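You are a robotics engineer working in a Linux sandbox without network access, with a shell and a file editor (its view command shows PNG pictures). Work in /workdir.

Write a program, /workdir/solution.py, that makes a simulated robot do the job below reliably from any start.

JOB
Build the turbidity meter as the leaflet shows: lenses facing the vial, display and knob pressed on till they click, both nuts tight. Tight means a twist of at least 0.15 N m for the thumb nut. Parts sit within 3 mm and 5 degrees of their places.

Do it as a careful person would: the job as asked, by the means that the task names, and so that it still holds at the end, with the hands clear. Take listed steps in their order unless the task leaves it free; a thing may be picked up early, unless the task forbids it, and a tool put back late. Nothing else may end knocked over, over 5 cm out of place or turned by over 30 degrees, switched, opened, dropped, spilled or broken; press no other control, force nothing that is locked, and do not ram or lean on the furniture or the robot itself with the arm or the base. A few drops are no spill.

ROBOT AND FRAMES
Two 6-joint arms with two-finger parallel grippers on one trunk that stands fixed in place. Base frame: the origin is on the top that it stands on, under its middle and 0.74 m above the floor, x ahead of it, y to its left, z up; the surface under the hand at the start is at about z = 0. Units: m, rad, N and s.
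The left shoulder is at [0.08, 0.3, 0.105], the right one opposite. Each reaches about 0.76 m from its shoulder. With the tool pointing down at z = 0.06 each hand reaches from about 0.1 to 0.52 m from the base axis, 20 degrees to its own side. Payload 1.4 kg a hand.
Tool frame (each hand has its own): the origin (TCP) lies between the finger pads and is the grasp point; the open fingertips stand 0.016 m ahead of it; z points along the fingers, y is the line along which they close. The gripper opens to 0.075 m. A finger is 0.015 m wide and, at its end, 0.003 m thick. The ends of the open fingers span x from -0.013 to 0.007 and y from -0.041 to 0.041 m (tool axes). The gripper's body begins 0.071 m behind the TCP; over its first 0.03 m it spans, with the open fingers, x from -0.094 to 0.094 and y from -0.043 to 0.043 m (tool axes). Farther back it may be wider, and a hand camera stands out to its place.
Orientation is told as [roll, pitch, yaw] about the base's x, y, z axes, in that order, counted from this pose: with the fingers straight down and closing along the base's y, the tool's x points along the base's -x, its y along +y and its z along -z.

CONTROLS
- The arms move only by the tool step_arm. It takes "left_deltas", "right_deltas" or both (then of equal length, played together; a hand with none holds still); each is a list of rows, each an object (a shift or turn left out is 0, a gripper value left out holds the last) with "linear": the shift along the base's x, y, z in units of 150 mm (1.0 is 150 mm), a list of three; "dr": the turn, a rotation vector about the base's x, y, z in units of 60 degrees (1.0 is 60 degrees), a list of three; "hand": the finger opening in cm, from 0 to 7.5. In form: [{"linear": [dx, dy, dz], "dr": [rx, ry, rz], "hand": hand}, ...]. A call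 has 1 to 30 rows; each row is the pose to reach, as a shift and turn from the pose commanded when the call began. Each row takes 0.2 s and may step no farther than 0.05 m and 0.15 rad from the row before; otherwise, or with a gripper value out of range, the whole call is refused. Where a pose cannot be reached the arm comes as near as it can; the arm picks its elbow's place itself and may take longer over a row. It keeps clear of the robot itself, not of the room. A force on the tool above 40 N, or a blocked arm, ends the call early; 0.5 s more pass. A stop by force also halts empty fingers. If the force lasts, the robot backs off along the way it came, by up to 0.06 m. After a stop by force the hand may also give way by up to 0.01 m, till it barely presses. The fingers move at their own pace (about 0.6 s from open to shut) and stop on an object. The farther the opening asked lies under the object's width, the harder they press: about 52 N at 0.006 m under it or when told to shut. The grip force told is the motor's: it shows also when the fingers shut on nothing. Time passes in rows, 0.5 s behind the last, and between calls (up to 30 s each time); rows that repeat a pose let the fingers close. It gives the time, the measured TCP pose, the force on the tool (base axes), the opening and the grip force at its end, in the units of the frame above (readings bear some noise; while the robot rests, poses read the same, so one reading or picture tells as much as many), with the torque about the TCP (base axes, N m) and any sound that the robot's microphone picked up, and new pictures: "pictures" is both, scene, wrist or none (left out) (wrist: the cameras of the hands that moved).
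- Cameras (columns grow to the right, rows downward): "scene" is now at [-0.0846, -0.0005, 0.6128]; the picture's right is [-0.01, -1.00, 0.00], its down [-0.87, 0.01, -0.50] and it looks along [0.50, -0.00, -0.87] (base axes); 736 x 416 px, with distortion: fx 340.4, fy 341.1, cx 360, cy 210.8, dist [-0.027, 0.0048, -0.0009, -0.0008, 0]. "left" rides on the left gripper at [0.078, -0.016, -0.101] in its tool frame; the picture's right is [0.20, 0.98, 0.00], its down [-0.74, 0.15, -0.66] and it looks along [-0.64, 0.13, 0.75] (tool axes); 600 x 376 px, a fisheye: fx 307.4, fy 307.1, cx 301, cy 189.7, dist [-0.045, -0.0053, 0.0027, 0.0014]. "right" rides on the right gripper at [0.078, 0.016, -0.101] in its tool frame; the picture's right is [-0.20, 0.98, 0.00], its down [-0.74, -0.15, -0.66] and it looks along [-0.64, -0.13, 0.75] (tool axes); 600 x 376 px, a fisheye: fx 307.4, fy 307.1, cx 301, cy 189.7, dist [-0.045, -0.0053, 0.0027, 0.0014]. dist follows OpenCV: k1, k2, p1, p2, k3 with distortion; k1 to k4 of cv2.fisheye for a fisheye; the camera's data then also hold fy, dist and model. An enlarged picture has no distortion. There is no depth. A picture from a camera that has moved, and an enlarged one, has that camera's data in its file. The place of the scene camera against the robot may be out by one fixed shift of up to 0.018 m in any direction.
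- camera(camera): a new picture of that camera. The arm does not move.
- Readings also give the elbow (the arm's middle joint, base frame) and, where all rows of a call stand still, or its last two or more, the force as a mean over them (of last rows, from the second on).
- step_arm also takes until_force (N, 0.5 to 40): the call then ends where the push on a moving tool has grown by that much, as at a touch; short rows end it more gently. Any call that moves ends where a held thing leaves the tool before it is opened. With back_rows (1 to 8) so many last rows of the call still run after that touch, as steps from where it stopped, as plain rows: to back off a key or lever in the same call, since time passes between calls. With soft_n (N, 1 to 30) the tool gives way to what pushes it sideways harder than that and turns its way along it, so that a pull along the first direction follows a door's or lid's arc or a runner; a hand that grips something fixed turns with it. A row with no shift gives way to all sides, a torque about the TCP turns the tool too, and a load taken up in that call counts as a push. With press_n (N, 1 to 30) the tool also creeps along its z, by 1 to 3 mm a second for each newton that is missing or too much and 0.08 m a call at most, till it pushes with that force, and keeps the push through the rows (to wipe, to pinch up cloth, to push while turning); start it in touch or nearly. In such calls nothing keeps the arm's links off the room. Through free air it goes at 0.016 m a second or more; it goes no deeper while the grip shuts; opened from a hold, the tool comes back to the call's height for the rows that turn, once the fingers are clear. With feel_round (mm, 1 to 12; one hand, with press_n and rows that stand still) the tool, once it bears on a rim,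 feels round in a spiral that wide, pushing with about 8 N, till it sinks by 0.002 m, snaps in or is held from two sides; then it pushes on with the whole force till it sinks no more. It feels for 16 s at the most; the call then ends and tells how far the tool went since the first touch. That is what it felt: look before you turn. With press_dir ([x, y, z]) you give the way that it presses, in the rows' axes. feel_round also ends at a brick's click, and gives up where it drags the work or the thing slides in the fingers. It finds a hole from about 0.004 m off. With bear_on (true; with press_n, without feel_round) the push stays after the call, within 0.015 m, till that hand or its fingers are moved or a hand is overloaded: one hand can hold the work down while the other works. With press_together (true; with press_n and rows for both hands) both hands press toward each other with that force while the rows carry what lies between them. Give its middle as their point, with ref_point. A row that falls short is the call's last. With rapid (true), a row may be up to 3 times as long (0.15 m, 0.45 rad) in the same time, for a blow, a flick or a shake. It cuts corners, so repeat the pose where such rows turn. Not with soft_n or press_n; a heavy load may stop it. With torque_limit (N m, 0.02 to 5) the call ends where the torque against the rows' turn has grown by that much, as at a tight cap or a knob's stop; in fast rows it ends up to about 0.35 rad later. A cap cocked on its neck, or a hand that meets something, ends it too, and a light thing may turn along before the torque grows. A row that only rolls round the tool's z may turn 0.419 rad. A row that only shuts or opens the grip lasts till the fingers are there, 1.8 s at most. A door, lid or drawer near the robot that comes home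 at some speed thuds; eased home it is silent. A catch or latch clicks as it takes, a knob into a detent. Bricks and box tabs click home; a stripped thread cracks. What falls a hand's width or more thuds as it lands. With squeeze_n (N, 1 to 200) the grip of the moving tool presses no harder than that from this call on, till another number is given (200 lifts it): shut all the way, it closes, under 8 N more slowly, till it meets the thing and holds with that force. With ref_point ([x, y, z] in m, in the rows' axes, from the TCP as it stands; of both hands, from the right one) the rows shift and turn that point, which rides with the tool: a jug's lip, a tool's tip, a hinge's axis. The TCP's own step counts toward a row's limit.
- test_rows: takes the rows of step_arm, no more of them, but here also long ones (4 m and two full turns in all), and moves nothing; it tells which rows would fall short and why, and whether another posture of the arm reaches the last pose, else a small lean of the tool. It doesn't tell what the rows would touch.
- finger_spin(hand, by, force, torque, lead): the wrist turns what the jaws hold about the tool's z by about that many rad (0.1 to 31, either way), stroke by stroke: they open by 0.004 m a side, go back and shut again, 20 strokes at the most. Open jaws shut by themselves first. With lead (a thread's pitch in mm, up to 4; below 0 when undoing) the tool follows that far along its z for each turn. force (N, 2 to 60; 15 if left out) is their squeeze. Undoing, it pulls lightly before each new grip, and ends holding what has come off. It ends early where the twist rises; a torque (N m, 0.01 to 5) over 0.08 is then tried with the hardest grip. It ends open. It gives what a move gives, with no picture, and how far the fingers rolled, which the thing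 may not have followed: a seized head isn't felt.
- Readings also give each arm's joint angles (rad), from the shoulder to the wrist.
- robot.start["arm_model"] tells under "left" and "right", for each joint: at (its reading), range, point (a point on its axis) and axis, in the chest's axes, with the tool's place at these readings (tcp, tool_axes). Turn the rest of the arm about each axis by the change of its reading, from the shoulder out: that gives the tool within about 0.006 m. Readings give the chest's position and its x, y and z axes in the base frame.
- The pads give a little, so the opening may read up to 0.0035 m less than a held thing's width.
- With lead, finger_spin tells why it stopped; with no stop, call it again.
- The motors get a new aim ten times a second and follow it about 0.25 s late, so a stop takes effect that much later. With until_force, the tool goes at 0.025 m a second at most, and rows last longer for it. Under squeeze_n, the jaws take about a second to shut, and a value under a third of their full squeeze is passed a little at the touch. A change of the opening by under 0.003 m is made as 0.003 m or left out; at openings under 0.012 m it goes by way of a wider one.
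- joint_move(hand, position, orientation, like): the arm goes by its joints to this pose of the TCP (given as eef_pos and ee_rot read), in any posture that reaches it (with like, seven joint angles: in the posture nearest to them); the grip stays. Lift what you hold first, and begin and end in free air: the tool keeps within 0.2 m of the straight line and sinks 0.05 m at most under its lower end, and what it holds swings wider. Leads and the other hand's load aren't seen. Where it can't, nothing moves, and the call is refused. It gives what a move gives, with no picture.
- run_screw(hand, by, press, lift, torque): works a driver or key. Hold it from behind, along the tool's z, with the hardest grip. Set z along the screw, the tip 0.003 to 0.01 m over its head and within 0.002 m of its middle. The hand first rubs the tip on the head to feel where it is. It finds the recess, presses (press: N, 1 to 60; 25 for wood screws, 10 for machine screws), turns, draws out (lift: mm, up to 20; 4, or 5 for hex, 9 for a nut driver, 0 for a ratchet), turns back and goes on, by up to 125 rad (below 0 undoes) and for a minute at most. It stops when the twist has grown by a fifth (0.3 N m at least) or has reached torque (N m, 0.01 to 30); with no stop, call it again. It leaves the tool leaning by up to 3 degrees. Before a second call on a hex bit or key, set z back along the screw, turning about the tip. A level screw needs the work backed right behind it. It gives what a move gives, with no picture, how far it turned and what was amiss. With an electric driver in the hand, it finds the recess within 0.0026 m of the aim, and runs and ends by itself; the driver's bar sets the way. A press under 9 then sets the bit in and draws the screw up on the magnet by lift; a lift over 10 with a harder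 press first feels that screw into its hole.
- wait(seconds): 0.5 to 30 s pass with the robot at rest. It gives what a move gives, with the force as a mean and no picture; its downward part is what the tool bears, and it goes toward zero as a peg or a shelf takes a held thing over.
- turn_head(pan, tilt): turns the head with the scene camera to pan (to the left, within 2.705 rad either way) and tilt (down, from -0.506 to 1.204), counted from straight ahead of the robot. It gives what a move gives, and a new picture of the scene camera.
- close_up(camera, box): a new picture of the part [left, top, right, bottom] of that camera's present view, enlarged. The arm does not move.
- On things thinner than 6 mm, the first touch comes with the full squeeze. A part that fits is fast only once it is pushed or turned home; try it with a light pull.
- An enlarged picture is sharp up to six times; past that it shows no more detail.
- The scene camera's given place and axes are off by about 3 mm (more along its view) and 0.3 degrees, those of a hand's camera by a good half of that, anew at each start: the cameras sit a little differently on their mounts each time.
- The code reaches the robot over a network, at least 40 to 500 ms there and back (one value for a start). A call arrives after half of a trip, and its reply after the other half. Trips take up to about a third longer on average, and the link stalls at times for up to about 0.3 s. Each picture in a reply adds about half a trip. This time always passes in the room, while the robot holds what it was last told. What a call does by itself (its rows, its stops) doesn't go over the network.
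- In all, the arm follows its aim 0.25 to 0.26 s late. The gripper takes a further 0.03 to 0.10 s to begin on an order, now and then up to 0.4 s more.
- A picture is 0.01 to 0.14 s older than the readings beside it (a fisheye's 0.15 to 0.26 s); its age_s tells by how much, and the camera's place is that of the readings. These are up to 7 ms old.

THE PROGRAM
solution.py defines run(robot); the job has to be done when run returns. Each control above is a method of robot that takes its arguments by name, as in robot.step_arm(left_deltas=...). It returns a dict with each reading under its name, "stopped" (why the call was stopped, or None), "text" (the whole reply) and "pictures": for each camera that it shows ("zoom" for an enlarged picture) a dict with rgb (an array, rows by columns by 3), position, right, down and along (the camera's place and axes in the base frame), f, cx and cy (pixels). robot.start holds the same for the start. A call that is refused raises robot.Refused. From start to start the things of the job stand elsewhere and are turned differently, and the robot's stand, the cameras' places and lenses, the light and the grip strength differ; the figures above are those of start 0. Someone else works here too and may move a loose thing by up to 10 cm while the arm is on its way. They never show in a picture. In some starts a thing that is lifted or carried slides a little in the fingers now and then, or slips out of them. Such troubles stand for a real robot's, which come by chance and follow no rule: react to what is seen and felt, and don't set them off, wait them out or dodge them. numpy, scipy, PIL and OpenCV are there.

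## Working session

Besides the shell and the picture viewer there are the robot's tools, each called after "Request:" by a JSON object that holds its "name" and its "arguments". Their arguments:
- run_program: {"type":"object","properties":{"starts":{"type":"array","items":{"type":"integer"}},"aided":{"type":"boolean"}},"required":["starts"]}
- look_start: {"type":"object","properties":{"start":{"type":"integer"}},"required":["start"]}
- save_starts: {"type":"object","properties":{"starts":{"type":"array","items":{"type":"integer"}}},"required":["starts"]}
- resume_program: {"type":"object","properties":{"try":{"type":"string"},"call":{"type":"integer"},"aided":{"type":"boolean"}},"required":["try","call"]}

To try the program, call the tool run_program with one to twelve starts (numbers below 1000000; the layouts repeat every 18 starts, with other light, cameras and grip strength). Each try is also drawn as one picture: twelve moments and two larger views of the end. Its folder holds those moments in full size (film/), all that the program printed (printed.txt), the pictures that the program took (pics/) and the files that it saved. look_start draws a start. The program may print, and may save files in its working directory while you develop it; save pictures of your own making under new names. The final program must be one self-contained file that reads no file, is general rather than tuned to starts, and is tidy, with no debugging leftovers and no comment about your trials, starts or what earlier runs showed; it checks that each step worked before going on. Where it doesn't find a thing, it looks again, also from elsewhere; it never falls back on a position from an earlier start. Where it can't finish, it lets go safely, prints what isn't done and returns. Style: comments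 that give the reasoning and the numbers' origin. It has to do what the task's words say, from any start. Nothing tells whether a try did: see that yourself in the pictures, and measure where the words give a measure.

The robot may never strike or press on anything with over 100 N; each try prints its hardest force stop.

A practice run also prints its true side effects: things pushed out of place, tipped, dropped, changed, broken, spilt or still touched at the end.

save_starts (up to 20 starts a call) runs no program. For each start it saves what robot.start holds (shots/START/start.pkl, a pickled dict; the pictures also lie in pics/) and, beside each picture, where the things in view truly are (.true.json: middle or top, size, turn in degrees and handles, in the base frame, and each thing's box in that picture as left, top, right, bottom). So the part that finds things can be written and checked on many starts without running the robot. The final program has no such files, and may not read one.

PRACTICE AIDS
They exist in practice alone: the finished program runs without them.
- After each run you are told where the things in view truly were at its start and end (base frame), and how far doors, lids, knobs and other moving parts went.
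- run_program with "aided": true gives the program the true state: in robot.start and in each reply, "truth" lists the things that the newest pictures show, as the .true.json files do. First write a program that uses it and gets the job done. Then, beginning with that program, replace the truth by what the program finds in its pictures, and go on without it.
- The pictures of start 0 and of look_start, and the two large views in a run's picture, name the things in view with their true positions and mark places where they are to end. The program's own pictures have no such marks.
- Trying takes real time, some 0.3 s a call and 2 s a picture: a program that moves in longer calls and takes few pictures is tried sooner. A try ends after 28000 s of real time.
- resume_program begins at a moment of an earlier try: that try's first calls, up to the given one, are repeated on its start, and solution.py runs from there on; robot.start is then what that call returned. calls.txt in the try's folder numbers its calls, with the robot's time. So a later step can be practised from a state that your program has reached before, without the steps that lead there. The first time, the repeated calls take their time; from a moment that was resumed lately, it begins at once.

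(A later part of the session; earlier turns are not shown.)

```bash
            if not self.observe(arm, pictures[:1], self.chassis):
                self.chassis.lost = True
                raise Trouble('the chassis is not where it was')

    def sight(self, move):
        """Measure the chassis, the very feature that takes the part, and the part in the fingers."""
        arm, thing, seat = move.arm, move.thing, SEATS[move.thing.kind]
        if not self.holds(arm):
            raise Trouble(f'the {thing.kind} is not in the hand')
        carrier = self.first(seat.carrier)
        mouth = outline_of(thing.shape, 6, 60) * [1, 1, 0] + seat.gates[0] * UP
        points = np.vstack([apply(arm.grip, outline_of(thing.shape, 3, 60)),
                            apply(inverse(arm.tool) @ self.chassis.T @ move.seat, mouth)])
        pictures = [arm.photo(), arm.photo(points)]
        self.see_chassis(arm, pictures)
        on_pin = thing.kind in ('nut', 'knob')
        guide, place = (PIN, raised(move.seat, seat.gates[0])) if on_pin else (carrier.shape, carrier.seat)
        if place is not None:
            C = inverse(arm.tool) @ self.chassis.T
            fit = locate(pictures[1:], guide, C @ place, spread([0.6, 0.6, 0.3], [0.1, 0.1, 0.5], C),
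                         self.scene(arm, [carrier]))
            if fit.quality > SURE and fit.count > 30:
                found = changed(place, difference(inverse(C) @ fit.T, place) * [1, 1, 0, 0, 0, not on_pin])
                move.seat = found @ inverse(place) @ move.seat
                if not on_pin:
                    carrier.seat = found
        self.check_grip(arm, pictures[1])
        T = self.aim(move, 0)
        if leeway(arm.joints_at(T)) < -0.02 or room(T, arm.opening + 4, self.obstacles()) < 0.1:
            raise Trouble(f'the {thing.kind} has slid too far in the fingers')

    def approach(self, move):
        """Bring the held part over the mouth of its seat."""
        arm, seat = move.arm, SEATS[move.thing.kind]
        self.chassis.loosen(1, 0.5)
        # The cover would hide the chassis, so it first hovers beside it, away from the camera's side.
        side = np.sign((inverse(self.chassis.T) @ self.aim(move, 0) @ arm.lens.T)[1, 3])
        aside = np.array([0, -60 * side * (move.thing.kind == 'cover'), 0, 0, 0, 0])
        self.travel(arm, self.aim(move, seat.free + 16, aside))
        self.sight(move)
        self.come_to(arm, self.aim(move, seat.free + 9, aside), 1.5)
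        self.sight(move)
        if seat.free > seat.gates[0]:
            self.come_to(arm, self.aim(move, seat.free + 6), 1)
            arm.go(self.aim(move, seat.gates[0] + 7), stride=6, bearing=True)

    def dip(self, move, gate, aside, beyond):
        """Lower the part at one spot, aiming `beyond` mm under the gate; returns where it stops.
        It always comes from the same side, so that the joints' friction errs alike each time."""
        move.arm.go(self.aim(move, gate + 7, aside + [1.5, 1.5, 0, 0, 0, 0]), self.aim(move, gate + 4, aside),
                    self.aim(move, gate - beyond, aside), stride=5, bearing=True)
        if not self.holds(move.arm):
            raise Trouble(f'the {move.thing.kind} is not in the hand')
        at = self.offset(move)
        say('  DIP', dv(at), 'aim', dv(aside * LEVEL)[[0, 1, 5]], 'gate', gate, 'beyond', beyond, 'F', move.arm.reading('wrist_force'))
        return at

    def feel_height(self, move, gate):
        """Pictures tell least well how far along the line of sight a part is. So it is touched down
        well beside its mouth, whose height is known. Returns by how much the hand missed its aim."""
        arm, beside = move.arm, np.array([0, -5, 0, 0, 0, 0])
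        for beyond in (9, 14):
            at = self.dip(move, gate, beside, beyond)
            if at[2] > gate - beyond + LAG + 1.5:
                ray = unit(arm.grip[:3, 3] - arm.lens.eye)
                arm.grip[:3, 3] += ray * np.clip(gate - at[2], -3.5, 3.5) / (arm.tool[2, :3] @ ray)
                break
        return at - beside

    def enter(self, move, gate, bottom, bias):
        """Dip the part at a gate till it goes through, and down to the height `bottom`."""
        arm, kind, search = move.arm, move.thing.kind, Search(move.thing.kind)
        # The display's pins take 6 N even when they fit. The cover, caught on one stud, pivots
        # in the fingers at 3 N; it is set on lightly, and only pushed when it lies as meant.
        beyond = {'display': 20, 'cover': 5}.get(kind, 9)
        for count in range(30):
            if count % 8 == 7:
                arm.go(self.aim(move, gate + 7), stride=5, bearing=True)
                self.sight(move)
            wanted = search.best()
            aside = wanted - bias
            at = self.dip(move, gate, aside, beyond)
            bias = bias + 0.6 * (at - wanted)
            if kind == 'cover' and count % 3 < 2 and norm((at - wanted) * [1, 1, 0, 0, 0, search.lever]) > 0.5:
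                continue
            if kind == 'cover' or at[2] < gate - 2.8:
                if at[2] > bottom + 1:
                    arm.go(self.aim(move, bottom - LAG - 1, aside), stride=5, bearing=True)
                say('  BOTTOM', dv(self.offset(move)), arm.reading('wrist_force'))
                if self.offset(move)[2] < bottom + max(2, (gate - bottom) / 4) or self.link.clicked:
                    return bias
                arm.go(self.aim(move, gate + 7, aside), stride=5, bearing=True)
                self.check_grip(arm)
            search.missed(at)
        arm.grasp.cost += 2
        raise Trouble(f'the {kind} does not go in')

    def press(self, move):
        """Push harder step by step, up to about 30 N, till the catch is heard."""
        for beyond in (12, 20, 28, 36, 44):
            if self.link.clicked or move.arm.go(self.aim(move, -beyond), stride=4, bearing=True):
                break
            say('  PUSH', beyond, dv(self.offset(move)), move.arm.reading('wrist_force'))

    def inspect(self, arm, thing, seat):
        """How a part lies from this pose in the chassis, or None if it is not seen near it."""
        self.chassis.loosen(1.5, 1)
        self.observe(arm, [arm.photo()], self.chassis, 0.4)
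        C = inverse(arm.tool) @ self.chassis.T
        fit = locate([self.close_look(arm, thing)], thing.shape, C @ seat, spread([1, 1, 3], 2, C),
                     self.scene(arm, [thing]), 4, up=C[:3, 2])
        miss = difference(inverse(C) @ fit.T, seat)
        say('   SEATED', thing.kind, dv(miss), round(fit.quality, 2))
        return miss if fit.quality > 0.4 else None

    def fit_in(self, move):
        arm, thing, seat = move.arm, move.thing, SEATS[move.thing.kind]
        self.approach(move)
        self.link.clicked = False
        bias = 0.9 * self.feel_height(move, seat.free) if seat.free == seat.gates[0] else np.zeros(6)
        for gate, bottom in zip(seat.gates, [gate + 7 for gate in seat.gates[1:]] + [seat.rest]):
            bias = self.enter(move, gate, bottom, bias)
        if thing.kind in CLICKING:
            self.press(move)
        rest = seat.rest * (thing.kind == 'nut')
        arm.go(self.aim(move, rest - LAG, -bias), stride=6, bearing=True)
        thing.seat = raised(move.seat, rest)
        self.let_go(arm)
        miss = self.inspect(arm, thing, thing.seat)
        if thing.kind in CLICKING and self.link.clicked:
            return
        if miss is None:
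            thing.seat, thing.lost = None, True
            raise Trouble(f'the {thing.kind} is not seen in its seat')
        # The lowest rim is 4.5 mm high; a part that lies on it with one edge tilts by 4 degrees.
        if thing.kind in CLICKING or miss[2] > 3.2 or norm(miss[3:5]) > 3.5 * DEG:
            thing.put(self.chassis.T @ changed(thing.seat, miss))
            raise Trouble(f'the {thing.kind} is not home')


# ----------------------------------------------------------------------------
# Screwing a nut down. It takes six turns of 1 mm, clockwise from above.
# ----------------------------------------------------------------------------

class Strokes:
    """An arm's way round a nut: the yaws from `first` down to `last`, with one grasp."""

    def __init__(self, arm, nut, grasp, first, last):
        self.arm, self.nut, self.grasp, self.first, self.last = arm, nut, grasp, first, last

    def at(self, yaw, height=0):
        """The pads cover the nut's knurled rim all the way down if it counts as halfway."""
        return upright(*self.nut.T[:2, 3], SEATS['nut'].places[0][2, 3] + 3 + height, yaw) @ self.grasp.T

    @property
    def middle(self):
        return (self.first + self.last) / 2

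    @property
    def yaw(self):
        return self.middle + wrap(yaw_of(self.arm.tool @ inverse(self.grasp.T)) - self.middle)

    def path(self, yaws, height=0):
        return [forward(self.arm.side, self.arm.joints_at(self.at(yaw, height))) for yaw in yaws]

    def turn_to(self, yaw, step=0.13, height=0, **options):
        yaws = np.linspace(self.yaw, yaw, int(abs(yaw - self.yaw) / step) + 2)[1:]
        return glide(self.arm, self.path(yaws, height), **options)

    def trim(self, link):
        """Keep within the robot's own margin round its body."""
        ends = []
        for end in (self.first, self.last):
            yaws = np.linspace(self.middle, end, 16)
            text = link.call('test_rows', **{f'{self.arm.side}_deltas': self.arm.rows(self.path(yaws))})['text']
            short = re.search(r'fall short: row (\d+)', text)
            ends.append(yaws[max(0, int(short.group(1)) - 3)] if short else end)
        self.first, self.last = ends


class Screwer(Builder):
    OPENING = 34  # 5 mm clear of the nut on each side

    def strokes_for(self, nut):
        """The longest free way round a nut. Near the mast, a tool that leans away gets farther."""
        things, options = self.obstacles(nut), []
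        yaws = np.arange(126) * np.pi / 31.5
        for arm, grasp in itertools.product(self.arms, GRASPS['nut'][:7]):
            strokes = Strokes(arm, nut, grasp, 0, 0)
            free = [strain(arm, T, 25) < 1.3 and room(T, self.OPENING, things) > 1 for T in map(strokes.at, yaws[:63])]
            for run in re.finditer('1+', ''.join(str(int(value)) for value in 2 * free)):
                first, last = yaws[run.end() - 1], yaws[run.start()]
                options.append((min(first - last, 3) - grasp.cost / 2, Strokes(arm, nut, grasp, first, last)))
        options.sort(key=lambda option: -option[0])
        return (strokes for _, strokes in options
                if strokes.first - strokes.last > 0.8 and self.allowed(strokes.arm, strokes.at(strokes.middle)))

    def regrip(self, strokes, yaw, squeeze):
        arm = strokes.arm
        arm.set_fingers(self.OPENING)
        if strokes.turn_to(yaw):
            raise Trouble('the hand was stopped beside the nut')
        self.come_to(arm, strokes.at(yaw), 1.5)
        arm.set_fingers(0, squeeze_n=squeeze)
        if abs(arm.opening - 23) > 3:
            raise Trouble('the nut is not between the fingers')

    def wrench(self, strokes):
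        """Twist slowly with the full grip, bearing down so that the chassis stays put. Returns if
        the twist rose by 0.25 N m, which leaves a margin over the 0.15 N m asked for."""
        arm, start = strokes.arm, min(strokes.first, max(strokes.yaw, strokes.middle + 0.3))
        self.regrip(strokes, start, 200)
        arm.go(strokes.at(start, -9), bearing=True)
        stopped = strokes.turn_to(start - 0.55, 0.02, -9, torque_limit=0.25, bearing=True)
        say('  WRENCH', round((start - strokes.yaw) / DEG), arm.reading('ft_torque'), arm.reading('wrist_force'), stopped)
        arm.go(strokes.at(strokes.yaw, -2), bearing=True)
        return 'torque' in (stopped or '')

    def tighten(self, nut):
        for strokes in self.strokes_for(nut):
            arm = strokes.arm
            self.travel(arm, strokes.at(strokes.middle, 28), self.OPENING)
            strokes.trim(self.link)
            say('  RANGE', arm.side, strokes.grasp.pitch, round(strokes.first - strokes.last, 2))
            if strokes.first - strokes.last > 0.7:
                break
        else:
            raise Trouble('no hand can turn the nut')
        self.come_to(arm, strokes.at(strokes.middle, 22), 1.5)
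        miss = self.inspect(arm, nut, nut.seat)
        if miss is not None:
            nut.seat = changed(nut.seat, miss * [0.5, 0.5, 0, 0, 0, 0])
        self.come_to(arm, strokes.at(strokes.middle), 1.5)
        turned, tight = 0, False
        while not tight and turned < 10 * 2 * np.pi:
            # A light grip slips before the thread or the chassis' hold on the table gives.
            self.regrip(strokes, strokes.first, 12)
            stopped = strokes.turn_to(strokes.last, torque_limit=0.1)
            turned += max(0.5, strokes.first - strokes.yaw)
            say('  STROKE', round(turned / 6.283, 2), dv(difference(arm.tool, strokes.at(strokes.yaw))), arm.reading('ft_torque'), stopped)
            tight = (stopped or turned > 7.5 * 2 * np.pi) and self.wrench(strokes)
        arm.set_fingers(self.OPENING)
        arm.go(strokes.at(strokes.yaw, 25))
        home = raised(nut.seat, SEATS['nut'].places[0][2, 3] - nut.seat[2, 3])
        miss = self.inspect(arm, nut, home)
        if not tight or miss is None or miss[2] > 2.5:
            strokes.grasp.cost += 1
            raise Trouble('the nut is not tight')
        nut.seat = home


# ----------------------------------------------------------------------------
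# The job.
# ----------------------------------------------------------------------------

class Job(Screwer):
    def __init__(self, robot):
        super().__init__(robot)
        self.done = [self.chassis]

    def advance(self, kind):
        """Make the next move toward building in one part of this kind."""
        parts = [thing for thing in self.things if thing.kind == kind and thing not in self.done]
        if not self.find([self.chassis] + parts[:1] * all(part.lost for part in parts)):
            raise Trouble(f'the {"chassis" if self.chassis.lost else kind} is nowhere to be seen')
        started = [part for part in parts if part.seat is not None]
        if started:
            self.tighten(started[0])
            self.done.append(started[0])
            return
        moves = [move for move in (self.plan(part) for part in parts if not part.lost) if move]
        if not moves:
            for part in parts:
                part.lost = True
            raise Trouble(f'no hand can take the {kind} to its seat')
        move = min(moves, key=lambda move: move.cost)
        say('=====', kind, move.arm.side, 'width', move.grasp.width, 'pitch', move.grasp.pitch, 'cost', round(move.cost, 1), 'spot' if move.seat is None else '')
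        self.pick(move)
        if move.seat is None:
            self.set_down(move.arm, move.spot)
            return
        self.fit_in(move)
        if kind != 'nut':
            self.done.append(move.thing)

    def free_hands(self):
        """After a trouble: lift the hands straight out of the work, and set down what they hold."""
        for arm in self.arms:
            arm.aim = None
            if arm.held and not self.holds(arm):
                arm.held.lost, arm.held = True, None
            if not arm.held and arm.reading('grasp_force') > 3:
                arm.set_fingers(min(75, arm.opening + 8))
            if arm.tool[2, 3] < 125:
                follow(arm, route(arm, raised(arm.tool, 130 - arm.tool[2, 3]), [], 0, 0))
            if arm.held:
                thing, grasp = arm.held, Grasp(inverse(arm.grip), arm.grasp.width, 0, 0)
                self.find([self.chassis])
                spots = (spot for spot in self.spots(thing) if any(self.takes(thing, spot, {(arm, grasp): 0})))
                spot = next(spots, None)
                if spot is None:
                    raise Trouble(f'there is no place for the {thing.kind}')
                self.set_down(arm, spot)

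    def build(self):
        """Returns the kinds of the parts that are not built in."""
        self.survey()
        for step, kind in enumerate(STEPS):
            checkpoint(self, step)
            # A part takes three moves at most; the others are for troubles.
            for _ in range(10):
                try:
                    self.free_hands() if self.troubled else None
                    self.troubled = False
                    self.advance(kind)
                except (Trouble, self.link.robot.Refused) as trouble:
                    print(trouble)
                    say('TROUBLE', trouble)
                    self.troubled = True
                if len(self.done) > step + 1:
                    break
            else:
                return STEPS[step:]
        return ()
E
python3 - <<'E'
def sub(f,a,b):
    s=open(f).read(); assert s.count(a)==1,(f,a,s.count(a)); open(f,'w').write(s.replace(a,b))
sub('/workdir/src/a_geometry.py','from scipy.spatial import ConvexHull','from scipy.ndimage import gaussian_filter\nfrom scipy.spatial import ConvexHull')
f='/workdir/src/i_building.py'
s=open(f).read(); i=s.index('    def build(self):')
s=s[:i]+'''    def take_step(self, kind):
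        """Build in one part of this kind. That takes three moves at most; the rest are for troubles."""
        count, troubled = len(self.done), False
        for _ in range(10):
            try:
                if troubled:
                    self.free_hands()
                self.advance(kind)
                troubled = False
            except (Trouble, self.link.robot.Refused) as trouble:
                print(f'{kind}: {trouble}')
                say('TROUBLE', trouble)
                troubled = True
            if len(self.done) > count:
                return
        raise Trouble(f'the {kind} could not be built in')

    def withdraw(self):
        try:
            self.free_hands()
            for arm in self.arms:
                self.park(arm)
        except (Trouble, self.link.robot.Refused) as trouble:
            print(f'The hands are not clear: {trouble}')


def run(robot):
    job = Job(robot)
    try:
        job.survey()
        for kind in STEPS:
            job.take_step(kind)
    except (Trouble, robot.Refused) as trouble:
        print(f'Stopped: {trouble}')
    job.withdraw()
    left = STEPS[len(job.done) - 1:]
    print(f'Not built in: {", ".join(left)}.' if left else 'The meter is built.')
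'''
open(f,'w').write(s)
f='/workdir/dev/tail.py'
s=open(f).read(); i=s.index('def truth_survey'); j=s.index('def tell_truth')
s=s[:i]+s[j:]
s=s.replace("SAVE={'vial','knob','nut','pin','hood','battery','cover'}","SAVE={'vial','knob','nut','pin','hood','battery','cover','group','block','lamp','beam','scatter','board','display'}")
s=s.replace("if name in SAVE:","if name in SAVE and (f.quality<0.62 or KEEP):").replace("_locate=locate;","KEEP=False; _locate=locate;")
s=s.replace("    T=truth_things(b.link.call","    if 'truth' not in b.link.robot.start: return\n    T=truth_things(b.link.call")
s=s.replace("im[::-1,::-1,::-1]","im[::-1,::-1,::-1] if pic.rgb.shape[1]!=736 else im[...,::-1]")
open(f,'w').write(s)
E
cat > dev/ck.py <<'E'
import os
def checkpoint(b,step):
    b.link.call('wait',seconds=0.5)
    eye=lambda a:{k:({**v.__dict__,'pyramid':{}} if k=='lens' else v) for k,v in a.__dict__.items() if k not in('link','belief','held','grasp')}
    pickle.dump(dict(step=step,x=b.belief.x,P=b.belief.P,things=[(t.kind,t.index,t.rest,t.seat,t.lost) for t in b.things],done=[b.things.index(t) for t in b.done],
      arms=[eye(a) for a in b.arms],head=eye(b.head),n=_N[0],clutter=[T for _,T in b.clutter]),open(f'ck{step:02d}.pkl','wb')); say('CHECKPOINT',step,'call',_N[0])
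def restore(robot,cls,path=None):
    d=pickle.load(open(path or open('/workdir/dev/resume.txt').read().strip(),'rb'))
    b=cls.__new__(cls); b.link=Link(robot); b.belief=Belief(); b.belief.x,b.belief.P=d['x'],d['P']; b.things=[]; b.clutter=[(LEAFLET,T) for T in d['clutter']]
    def eye(cls,v):
        a=cls.__new__(cls); a.__dict__.update(v); a.link,a.belief=b.link,b.belief; a.held=a.grasp=None
        a.lens=Picture.__new__(Picture); a.lens.__dict__.update(v['lens']); return a
    b.arms=[eye(Arm,v) for v in d['arms']]; b.head=eye(Head,d['head'])
    for kind,index,rest,seat,lost in d['things']:
        t=Thing.__new__(Thing); t.belief,t.kind,t.shape,t.index,t.rest,t.seat,t.lost=b.belief,kind,SHAPES[kind],index,rest,seat,lost; b.things.append(t)
    b.chassis=b.things[0]; b.done=[b.things[i] for i in d['done']]
    for t in b.things: t.chassis=b.chassis
    _N[0]=d['n']; return b,d['step']
LAST=13
def run(robot):
    if robot.start['t']>1: job,first=restore(robot,Job)
    else: job=Job(robot); first=0
    try:
        if not first: job.survey()
        say('FOUND',[(t.kind,'LOST' if t.lost else np.r_[t.T[:2,3],yaw_of(t.T)/DEG].round(1).tolist()) for t in job.things]); say('HEAD',dv(job.belief.x[job.head.index]))
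        for step in range(first,LAST):
            checkpoint(job,step); job.take_step(STEPS[step]); tell_truth(job,[STEPS[step]])
    except Exception:
        say(traceback.format_exc()); print('Stopped:',traceback.format_exc().splitlines()[-1])
    job.withdraw(); tell_truth(job)
    left=STEPS[len(job.done)-1:]; print(f'Not built in: {", ".join(left)}.' if left else 'The meter is built.'); say('END',left,'cpu',round(_time.process_time()))
E
echo "LAST=0" > dev/only.py; ls src; dev/build.sh dev/tail.py dev/ck.py dev/only.py; python3 -m pyflakes solution.py 2>/dev/null | head
```

```text
a_geometry.py
b_solids.py
c_parts.py
d_fitting.py
e_arms.py
fa_bench.py
fb_colours.py
g_planning.py
h_handling.py
i_building.py
2075 solution.pybash: git: command not found
bash: git: command not found
```

Request:
{"name": "run_program", "arguments": {"starts": [2,11,14,4]}}

```text
start 2: the program crashed; ended at 73 s after 28 calls; force stops 0; side effects: none; picture: runs/016_start2/film.png
truly, at the start (base frame, m): meter chassis middle [0.252, -0.018, 0.032], turned 22.0 degrees; optics block middle [0.173, 0.249, 0.01], turned 110.0 degrees; lamp card middle [0.36, 0.083, 0.017], turned -115.0 degrees; beam sensor card middle [0.333, 0.127, 0.017], turned -113.0 degrees; scatter sensor card middle [0.354, 0.217, 0.017], turned -108.0 degrees; main board middle [0.245, -0.477, 0.025], turned -4.0 degrees; battery pack middle [0.362, -0.189, 0.011], turned 2.0 degrees; meter cover middle [0.44, -0.002, 0.023], turned -97.0 degrees; measuring vial middle [0.178, 0.116, 0.031], turned -26.0 degrees; light hood middle [0.452, 0.206, 0.017], turned -105.0 degrees; display module middle [0.44, -0.267, 0.007], turned 66.0 degrees; thumb nut middle [0.227, -0.149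, 0.009], turned 134.0 degrees; thumb nut middle [0.46, -0.21, 0.009], turned -141.0 degrees; reading knob middle [0.271, -0.184, 0.009], turned 101.0 degrees; knurled rotor nut middle [0.37, -0.555, 0.007], turned 90.0 degrees; rotor plate middle [0.28, -0.57, 0.004], turned -95.0 degrees
truly, at the end (base frame, m): meter chassis middle [0.252, -0.018, 0.032], turned 22.0 degrees; optics block middle [0.173, 0.249, 0.01], turned 110.0 degrees; lamp card middle [0.36, 0.083, 0.017], turned -115.0 degrees; beam sensor card middle [0.333, 0.127, 0.017], turned -113.0 degrees; scatter sensor card middle [0.354, 0.217, 0.017], turned -108.0 degrees; main board middle [0.245, -0.477, 0.025], turned -4.0 degrees; battery pack middle [0.362, -0.189, 0.011], turned 2.0 degrees; meter cover middle [0.44, -0.002, 0.023], turned -97.0 degrees; measuring vial middle [0.178, 0.116, 0.031], turned -26.0 degrees; light hood middle [0.452, 0.206, 0.017], turned -105.0 degrees; display module middle [0.44, -0.267, 0.007], turned 66.0 degrees; thumb nut middle [0.227, -0.149, 0.009], turned 134.0 degrees; thumb nut middle [0.46, -0.21, 0.009], turned -141.0 degrees; reading knob middle [0.271, -0.184, 0.009], turned 101.0 degrees; pump rotor middle [0.275, -0.66, 0.016], turned -84.0 degrees; meter leaflet middle [0.611, -0.029, 0.133], turned -91.0 degrees
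Stopped: UnboundLocalError: cannot access local variable 'high' where it is not associated with a value
Traceback (most recent call last):
  File "solution.py", line 2073, in run
    job.withdraw(); tell_truth(job)
    ~~~~~~~~~~~~^^
  File "solution.py", line 1977, in withdraw
    self.park(arm)
    ~~~~~~~~~^^^^^
  File "solution.py", line 1290, in park
    follow(arm, route(arm, goal, self.obstacles(), arm.opening, 120))
                ~~~~~^^^^^^^^^^^^^^^^^^^^^^^^^^^^^^^^^^^^^^^^^^^^^^^
  File "solution.py", line 1402, in route
    path = straight(start, high[0], 25) + high[1:] + straight(high[-1], goal, 25)
                           ^^^^
UnboundLocalError: cannot access local variable 'high' where it is not associated with a value

start 11: the program ran to its end; ended at 71 s after 28 calls; force stops 0; side effects: none; picture: runs/016_start11/film.png
truly, at the start (base frame, m): meter chassis middle [0.193, -0.039, 0.032], turned -155.0 degrees; optics block middle [0.09, 0.114, 0.01], turned 59.0 degrees; lamp card middle [0.255, 0.069, 0.017], turned -66.0 degrees; beam sensor card middle [0.354, 0.001, 0.017], turned -133.0 degrees; scatter sensor card middle [0.403, 0.104, 0.017], turned -82.0 degrees; main board middle [0.145, -0.213, 0.025], turned -69.0 degrees; battery pack middle [0.289, -0.163, 0.011], turned -1.0 degrees; meter cover middle [0.397, -0.178, 0.023], turned -92.0 degrees; measuring vial middle [0.293, 0.119, 0.031], turned -143.0 degrees; light hood middle [0.475, -0.156, 0.017], turned 161.0 degrees; display module middle [0.32, -0.282, 0.007], turned -15.0 degrees; thumb nut middle [0.462, -0.264, 0.009], turned -79.0 degrees; thumb nut middle [0.24, -0.229, 0.009], turned 90.0 degrees; reading knob middle [0.133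, -0.5, 0.009], turned 51.0 degrees; meter leaflet middle [0.619, -0.15, 0.133], turned -90.0 degrees; knurled rotor nut middle [0.37, -0.655, 0.007], turned 90.0 degrees
truly, at the end (base frame, m): meter chassis middle [0.193, -0.039, 0.032], turned -155.0 degrees; optics block middle [0.09, 0.114, 0.01], turned 59.0 degrees; lamp card middle [0.255, 0.069, 0.017], turned -66.0 degrees; beam sensor card middle [0.354, 0.001, 0.017], turned -133.0 degrees; scatter sensor card middle [0.403, 0.104, 0.017], turned -82.0 degrees; main board middle [0.145, -0.213, 0.025], turned -69.0 degrees; battery pack middle [0.289, -0.163, 0.011], turned -1.0 degrees; meter cover middle [0.397, -0.178, 0.023], turned -92.0 degrees; measuring vial middle [0.293, 0.119, 0.031], turned -143.0 degrees; light hood middle [0.475, -0.156, 0.017], turned 161.0 degrees; display module middle [0.32, -0.282, 0.007], turned -15.0 degrees; thumb nut middle [0.462, -0.264, 0.009], turned -79.0 degrees; thumb nut middle [0.24, -0.229, 0.009], turned 90.0 degrees; reading knob middle [0.133, -0.5, 0.009], turned 51.0 degrees; rotor plate middle [0.28, -0.67, 0.004], turned -95.0 degrees; pump rotor middle [0.275, -0.76, 0.016], turned -84.0 degrees
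Not built in: block, lamp, beam, scatter, battery, board, display, cover, nut, nut, vial, knob, hood.

start 14: the program ran to its end; ended at 103 s after 44 calls; force stops 0; side effects: none; picture: runs/016_start14/film.png
truly, at the start (base frame, m): meter chassis middle [0.204, 0.044, 0.032], turned -165.0 degrees; optics block middle [0.483, 0.158, 0.01], turned 176.0 degrees; lamp card middle [0.291, -0.071, 0.017], turned -47.0 degrees; beam sensor card middle [0.229, -0.06, 0.017], turned -99.0 degrees; scatter sensor card middle [0.411, -0.006, 0.017], turned -98.0 degrees; main board middle [0.229, -0.183, 0.025], turned 94.0 degrees; meter cover middle [0.364, -0.246, 0.023], turned 120.0 degrees; measuring vial middle [0.194, 0.157, 0.031], turned 83.0 degrees; light hood middle [0.431, 0.054, 0.017], turned 47.0 degrees; display module middle [0.437, -0.386, 0.007], turned -111.0 degrees; thumb nut middle [0.414, -0.087, 0.009], turned -17.0 degrees; thumb nut middle [0.39, -0.478, 0.009], turned 178.0 degrees; reading knob middle [0.271, -0.45, 0.009], turned -49.0 degrees; meter leaflet middle [0.598, -0.134, 0.133], turned -86.0 degrees; knurled rotor nut middle [0.37, -0.655, 0.007], turned 90.0 degrees; rotor plate middle [0.28, -0.67, 0.004], turned -95.0 degrees
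truly, at the end (base frame, m): meter chassis middle [0.204, 0.044, 0.032], turned -165.0 degrees; optics block middle [0.483, 0.158, 0.01], turned 176.0 degrees; lamp card middle [0.291, -0.071, 0.017], turned -47.0 degrees; beam sensor card middle [0.229, -0.06, 0.017], turned -99.0 degrees; scatter sensor card middle [0.411, -0.006, 0.017], turned -98.0 degrees; main board middle [0.229, -0.183, 0.025], turned 94.0 degrees; battery pack middle [0.554, -0.426, 0.011], turned -169.0 degrees; meter cover middle [0.364, -0.246, 0.023], turned 120.0 degrees; measuring vial middle [0.194, 0.157, 0.031], turned 83.0 degrees; light hood middle [0.431, 0.054, 0.017], turned 47.0 degrees; display module middle [0.437, -0.386, 0.007], turned -111.0 degrees; thumb nut middle [0.414, -0.087, 0.009], turned -17.0 degrees; thumb nut middle [0.39, -0.478, 0.009], turned 178.0 degrees; reading knob middle [0.271, -0.45, 0.009], turned -49.0 degrees; rotor plate middle [0.28, -0.67, 0.004], turned -95.0 degrees; pump rotor middle [0.275, -0.76, 0.016], turned -84.0 degrees
Not built in: block, lamp, beam, scatter, battery, board, display, cover, nut, nut, vial, knob, hood.

start 4: the program ran to its end; ended at 113 s after 61 calls; force stops 0; side effects: none; picture: runs/016_start4/film.png
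truly, at the start (base frame, m): meter chassis middle [0.243, 0.356, 0.032], turned -105.0 degrees; optics block middle [0.125, 0.185, 0.01], turned 169.0 degrees; lamp card middle [0.406, 0.222, 0.017], turned -109.0 degrees; beam sensor card middle [0.367, 0.169, 0.017], turned -67.0 degrees; scatter sensor card middle [0.493, 0.272, 0.017], turned -48.0 degrees; main board middle [0.127, -0.014, 0.025], turned 0.0 degrees; battery pack middle [0.309, 0.145, 0.011], turned -8.0 degrees; meter cover middle [0.375, -0.024, 0.023], turned -93.0 degrees; measuring vial middle [0.209, 0.217, 0.031], turned -168.0 degrees; light hood middle [0.46, 0.165, 0.017], turned 102.0 degrees; display module middle [0.401, -0.166, 0.007], turned -73.0 degrees; thumb nut middle [0.263, 0.031, 0.009], turned -134.0 degrees; thumb nut middle [0.241, -0.21, 0.009], turned -151.0 degrees; reading knob middle [0.197, -0.108, 0.009], turned -144.0 degrees; knurled rotor nut middle [0.37, -0.455, 0.007], turned 90.0 degrees; rotor plate middle [0.28, -0.47, 0.004], turned -95.0 degrees
truly, at the end (base frame, m): meter chassis middle [0.243, 0.356, 0.032], turned -105.0 degrees; optics block middle [0.125, 0.185, 0.01], turned 169.0 degrees; lamp card middle [0.406, 0.222, 0.017], turned -109.0 degrees; beam sensor card middle [0.367, 0.169, 0.017], turned -67.0 degrees; scatter sensor card middle [0.493, 0.272, 0.017], turned -48.0 degrees; main board middle [0.127, -0.014, 0.025], turned 0.0 degrees; battery pack middle [0.309, 0.145, 0.011], turned -8.0 degrees; meter cover middle [0.375, -0.024, 0.023], turned -93.0 degrees; measuring vial middle [0.209, 0.217, 0.031], turned -168.0 degrees; light hood middle [0.46, 0.165, 0.017], turned 102.0 degrees; display module middle [0.401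, -0.166, 0.007], turned -73.0 degrees; thumb nut middle [0.263, 0.031, 0.009], turned -134.0 degrees; thumb nut middle [0.241, -0.21, 0.009], turned -151.0 degrees; reading knob middle [0.197, -0.108, 0.009], turned -144.0 degrees; pump rotor middle [0.275, -0.56, 0.016], turned -84.0 degrees; rotor plate middle [0.28, -0.47, 0.004], turned -95.0 degrees
Not built in: block, lamp, beam, scatter, battery, board, display, cover, nut, nut, vial, knob, hood.
```

```bash
cd /workdir; ls; wc -l src/*.py dev/*.py; for s in 2 11 14 4; do echo "== $s"; grep -E "CONFIRM|WAYS|LEAFLET|FOUND|HEAD|TROUBLE" runs/016_start$s/log.txt | cut -c1-200; done
```

```text
__pycache__
dev
pics
runs
shots
solution.py
src
start0
   158 src/a_geometry.py
   194 src/b_solids.py
   151 src/c_parts.py
   161 src/d_fitting.py
   256 src/e_arms.py
   157 src/fa_bench.py
    87 src/fb_colours.py
   261 src/g_planning.py
   182 src/h_handling.py
   385 src/i_building.py
    13 dev/calan.py
    29 dev/calan2.py
    14 dev/calan3.py
    32 dev/calfit.py
    31 dev/ck.py
    29 dev/dv.py
    58 dev/e1.py
    31 dev/e2.py
    78 dev/e3.py
    29 dev/e4.py
    79 dev/e5.py
    75 dev/e6.py
    18 dev/e7.py
    12 dev/e8.py
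    25 dev/ffit.py
    48 dev/ffit2.py
     9 dev/hand.py
    11 dev/leaf.py
   101 dev/mfit.py
    22 dev/offline.py
     1 dev/only.py
    17 dev/pal.py
    19 dev/plantest.py
    24 dev/rect.py
    15 dev/refit.py
    12 dev/sheet.py
    13 dev/show.py
    51 dev/tail.py
    24 dev/why.py
    24 dev/widetest.py
    83 dev/xlib.py
  3019 total
== 2
LEAFLET 0.65 [545.37 -44.21   0.  ]
   WAYS chassis 0.81 0.46
  CONFIRM chassis [257.72 -30.48] 22 0.92 0.81 
   WAYS cover 0.91 0.66
  CONFIRM cover [441.17 -10.83] -97 0.89 0.91 
   WAYS board 0.16 0.13
  CONFIRM board [454.97 198.22] 14 0.82 0.16 NO
   WAYS board 0.13 0.15
  CONFIRM board [  60.63 -231.35] 176 0.75 0.13 NO
   WAYS board 0.23 0.22
  CONFIRM board [174.81 232.37] 21 0.71 0.23 NO
   WAYS board 0.17 0.16
  CONFIRM board [ 58.42 210.55] 0 0.75 0.17 NO
   WAYS block 0.95 0.53
  CONFIRM block [171.88 239.06] 110 0.96 0.95 
  CONFIRM vial [176.41 106.54] -1 0.87 0.55 
  CONFIRM battery [ 358.53 -197.44] 2 0.88 0.67 
  CONFIRM hood [448.73 197.42] 0 0.99 0.94 
   WAYS display 0.89 0.68
  CONFIRM display [ 435.42 -275.3 ] 66 0.88 0.89 
   WAYS lamp 0.97 0.84
  CONFIRM lamp [357.93  73.9 ] -116 0.94 0.97 
   WAYS beam 0.95 0.78
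  CONFIRM beam [330.96 119.27] -113 0.95 0.95 
   WAYS scatter 0.97 0.81
  CONFIRM scatter [352.43 208.43] -108 0.96 0.97 
  CONFIRM nut [ 224.85 -157.24] 0 0.97 0.73 
  CONFIRM nut [ 457.83 -218.1 ] 0 0.94 0.86 
  CONFIRM knob [ 268.81 -192.46] 0 0.98 0.92 
LEAFLET 0.9 [518.8  -35.18  -0.  ]
   WAYS board 0.61 0.37
  CONFIRM board [ 244.9  -487.22] -4 0.93 0.61 
== 11
LEAFLET 0.77 [ 519.89 -143.63    0.  ]
   WAYS chassis 0.79 0.48
  CONFIRM chassis [185.89 -36.55] -155 0.93 0.79 
   WAYS cover 0.91 0.69
  CONFIRM cover [ 388.2 -175.8] -92 0.86 0.91 
   WAYS board 0.83 0.53
  CONFIRM board [ 134.67 -210.08] -69 0.95 0.83 
   WAYS block 0.91 0.52
  CONFIRM block [ 80.69 118.43] 59 0.95 0.91 
  CONFIRM vial [283.13 122.61] 4 0.88 0.66 
  CONFIRM battery [ 277.77 -159.27] -1 0.91 0.66 
  CONFIRM hood [ 467.89 -153.04] 0 0.94 0.89 
   WAYS display 0.97 0.69
  CONFIRM display [ 308.49 -277.43] -15 0.92 0.97 
   WAYS lamp 0.94 0.8
  CONFIRM lamp [245.55  72.93] -65 0.94 0.94 
   WAYS beam 0.96 0.82
  CONFIRM beam [343.05   4.04] -133 0.95 0.96 
   WAYS scatter 0.91 0.75
  CONFIRM scatter [393.01 107.43] -82 0.96 0.91 
  CONFIRM nut [ 230.58 -225.41] 0 0.97 0.79 
  CONFIRM nut [ 452.84 -260.5 ] 0 0.91 0.88 
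  CONFIRM knob [ 124. -496.] 0 0.97 0.87 
LEAFLET 1.0 [ 523.05 -150.43   -0.  ]
FOUND [('chassis', [191.3, -39.1, -154.9]), ('block', [87.9, 114.4, 58.6]), ('lamp', [253.3, 69.7, -65.7]), ('beam', [351.6, 1.2, -133.4]), ('scatter', [400.9, 104.5, -81.9]), ('battery', [286.4, -162
HEAD [ 6.36 -1.99 -5.91  0.02 -0.11 -0.11]
== 14
LEAFLET 0.79 [ 513.97 -138.2     0.  ]
   WAYS chassis 0.86 0.5
  CONFIRM chassis [205.76  45.44] -165 0.92 0.86 
   WAYS cover 0.77 0.51
  CONFIRM cover [ 366.51 -246.9 ] 120 0.84 0.77 
   WAYS board 0.71 0.41
  CONFIRM board [ 231.28 -181.06] 94 0.95 0.71 
   WAYS block 0.91 0.54
  CONFIRM block [486.66 159.72] 176 0.98 0.91 
  CONFIRM vial [195.6  158.45] -3 0.87 0.74 
  CONFIRM battery [227.01 528.68] 92 0.79 0.38 NO
  CONFIRM battery [105.6  562.57] 92 0.76 0.13 NO
  CONFIRM battery [414.09 -84.64] -99 0.66 0.21 NO
  CONFIRM battery [ 70.76 482.92] 92 0.58 0.19 NO
  CONFIRM hood [431.09  56.81] 0 0.99 0.94 
   WAYS display 0.93 0.69
  CONFIRM display [ 436.93 -384.03] -111 0.9 0.93 
   WAYS lamp 0.97 0.82
  CONFIRM lamp [291.19 -67.62] -47 0.93 0.97 
   WAYS beam 0.94 0.8
  CONFIRM beam [228.47 -57.43] -99 0.94 0.94 
   WAYS scatter 0.88 0.69
  CONFIRM scatter [412.33  -4.38] -97 0.95 0.88 
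  CONFIRM nut [415.16 -84.84] 0 0.96 0.83 
  CONFIRM nut [116.81 556.92] 0 0.79 0.07 NO
  CONFIRM nut [ 83.79 558.91] 0 0.76 0.06 NO
  CONFIRM nut [115.81 502.91] 0 0.76 0.09 NO
  CONFIRM nut [ 553.06 -403.18] 0 0.71 0.23 NO
  CONFIRM knob [494.5  402.52] 0 0.82 0.14 NO
  CONFIRM knob [ 515.07 -412.19] 0 0.81 0.15 NO
  CONFIRM knob [ 534.78 -319.42] 0 0.81 0.19 NO
  CONFIRM knob [517.36 314.9 ] 0 0.81 0.2 NO
LEAFLET 0.9 [ 510.   -138.22    0.  ]
  CONFIRM battery [ 554.42 -423.96] -168 0.92 0.8 
  CONFIRM nut [ 389.18 -476.16] 0 0.93 0.87 
  CONFIRM knob [ 271.42 -447.33] 0 0.98 0.89 
LEAFLET 0.92 [ 506.02 -138.13    0.  ]
FOUND [('chassis', [204.1, 45.9, -164.9]), ('block', [484.6, 159.6, 176.1]), ('lamp', [290.6, -69.1, -47.7]), ('beam', [228.2, -58.6, -98.9]), ('scatter', [410.9, -5.1, -97.7]), ('battery', [551.6, -4
HEAD [-2.04 -1.04 -0.43  0.37 -0.02 -0.08]
== 4
LEAFLET 0.97 [523.62  47.69   0.  ]
   WAYS chassis 0.63 0.34
  CONFIRM chassis [241.67 355.01] -105 0.78 0.63 
   WAYS cover 0.92 0.67
  CONFIRM cover [366.94 -25.06] -93 0.89 0.92 
   WAYS board 0.11 0.13
  CONFIRM board [457.2  163.89] -159 0.81 0.13 NO
   WAYS board 0.21 0.24
  CONFIRM board [108.2 189.9] -102 0.73 0.24 NO
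   WAYS board 0.15 0.15
  CONFIRM board [  53.8  -222.11] 176 0.76 0.15 NO
   WAYS board 0.16 0.18
  CONFIRM board [ 39.57 228.17] -85 0.73 0.16 NO
   WAYS block 0.93 0.55
  CONFIRM block [115.13 184.52] 168 0.96 0.93 
  CONFIRM vial [477.13 -99.59] 0 0.72 0.15 NO
  CONFIRM vial [ 477.13 -138.04] 0 0.71 0.22 NO
  CONFIRM vial [477.13 -32.96] 0 0.69 0.14 NO
  CONFIRM vial [478.8  123.26] 0 0.66 0.2 NO
  CONFIRM battery [297.6 142.5] -8 0.91 0.71 
  CONFIRM hood [448.82 162.81] 0 0.99 0.94 
   WAYS display 0.95 0.69
  CONFIRM display [ 389.38 -167.87] -73 0.93 0.95 
   WAYS lamp 0.98 0.81
  CONFIRM lamp [396.51 220.14] -109 0.95 0.98 
   WAYS beam 0.96 0.83
  CONFIRM beam [357.77 167.08] -68 0.93 0.96 
   WAYS scatter 0.96 0.8
  CONFIRM scatter [483.58 268.61] -48 0.93 0.96 
  CONFIRM nut [ 231.22 -211.77] 0 0.95 0.75 
  CONFIRM nut [253.15  29.7 ] 0 0.95 0.73 
  CONFIRM knob [ 187.08 -109.2 ] 0 0.97 0.93 
LEAFLET 1.0 [516.79  47.56   0.  ]
   WAYS board 0.17 0.18
  CONFIRM board [ 39.36 226.29] -85 0.74 0.17 NO
   WAYS board 0.08 0.1
  CONFIRM board [  89.97 -348.61] -176 0.73 0.08 NO
   WAYS board 0.09 0.11
  CONFIRM board [ 92.81 345.84] 176 0.72 0.09 NO
   WAYS board 0.18 0.18
  CONFIRM board [  36.51 -228.43] 85 0.73 0.18 NO
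  CONFIRM vial [ 479.08 -104.32] 0 0.69 0.16 NO
  CONFIRM vial [479.08 -84.5 ] 0 0.68 0.14 NO
  CONFIRM vial [ 479.08 -137.76] 0 0.68 0.2 NO
  CONFIRM vial [479.08 -30.53] 0 0.66 0.15 NO
   WAYS board 0.25 0.0
  CONFIRM board [405.7  -49.53] 169 0.68 0.25 NO
   WAYS board 0.56 0.34
  CONFIRM board [481.69 157.09] -176 0.65 0.56 NO
   WAYS board 0.57 0.55
  CONFIRM board [499.36 -85.63] 162 0.61 0.57 NO
   WAYS board 0.28 0.3
  CONFIRM board [538.62 203.3 ] -176 0.63 0.28 NO
  CONFIRM vial [476.35  24.29] 0 0.68 0.23 NO
  CONFIRM vial [478.5   95.81] 0 0.6 0.15 NO
  CONFIRM vial [333.31 -85.8 ] 0 0.58 0.21 NO
   WAYS board 0.73 0.46
  CONFIRM board [122.81 -13.96] 0 0.91 0.73 
  CONFIRM vial [207.28 218.25] 7 0.75 0.6 
LEAFLET 0.98 [526.87  50.6    0.  ]
FOUND [('chassis', [242.7, 356.2, -105.3]), ('block', [123.9, 186.1, 168.6]), ('lamp', [406.0, 222.2, -108.7]), ('beam', [366.5, 169.5, -67.8]), ('scatter', [493.0, 271.8, -48.2]), ('battery', [308.0,
HEAD [ 7.12  1.58 -3.89 -0.03  0.15  0.01]
```

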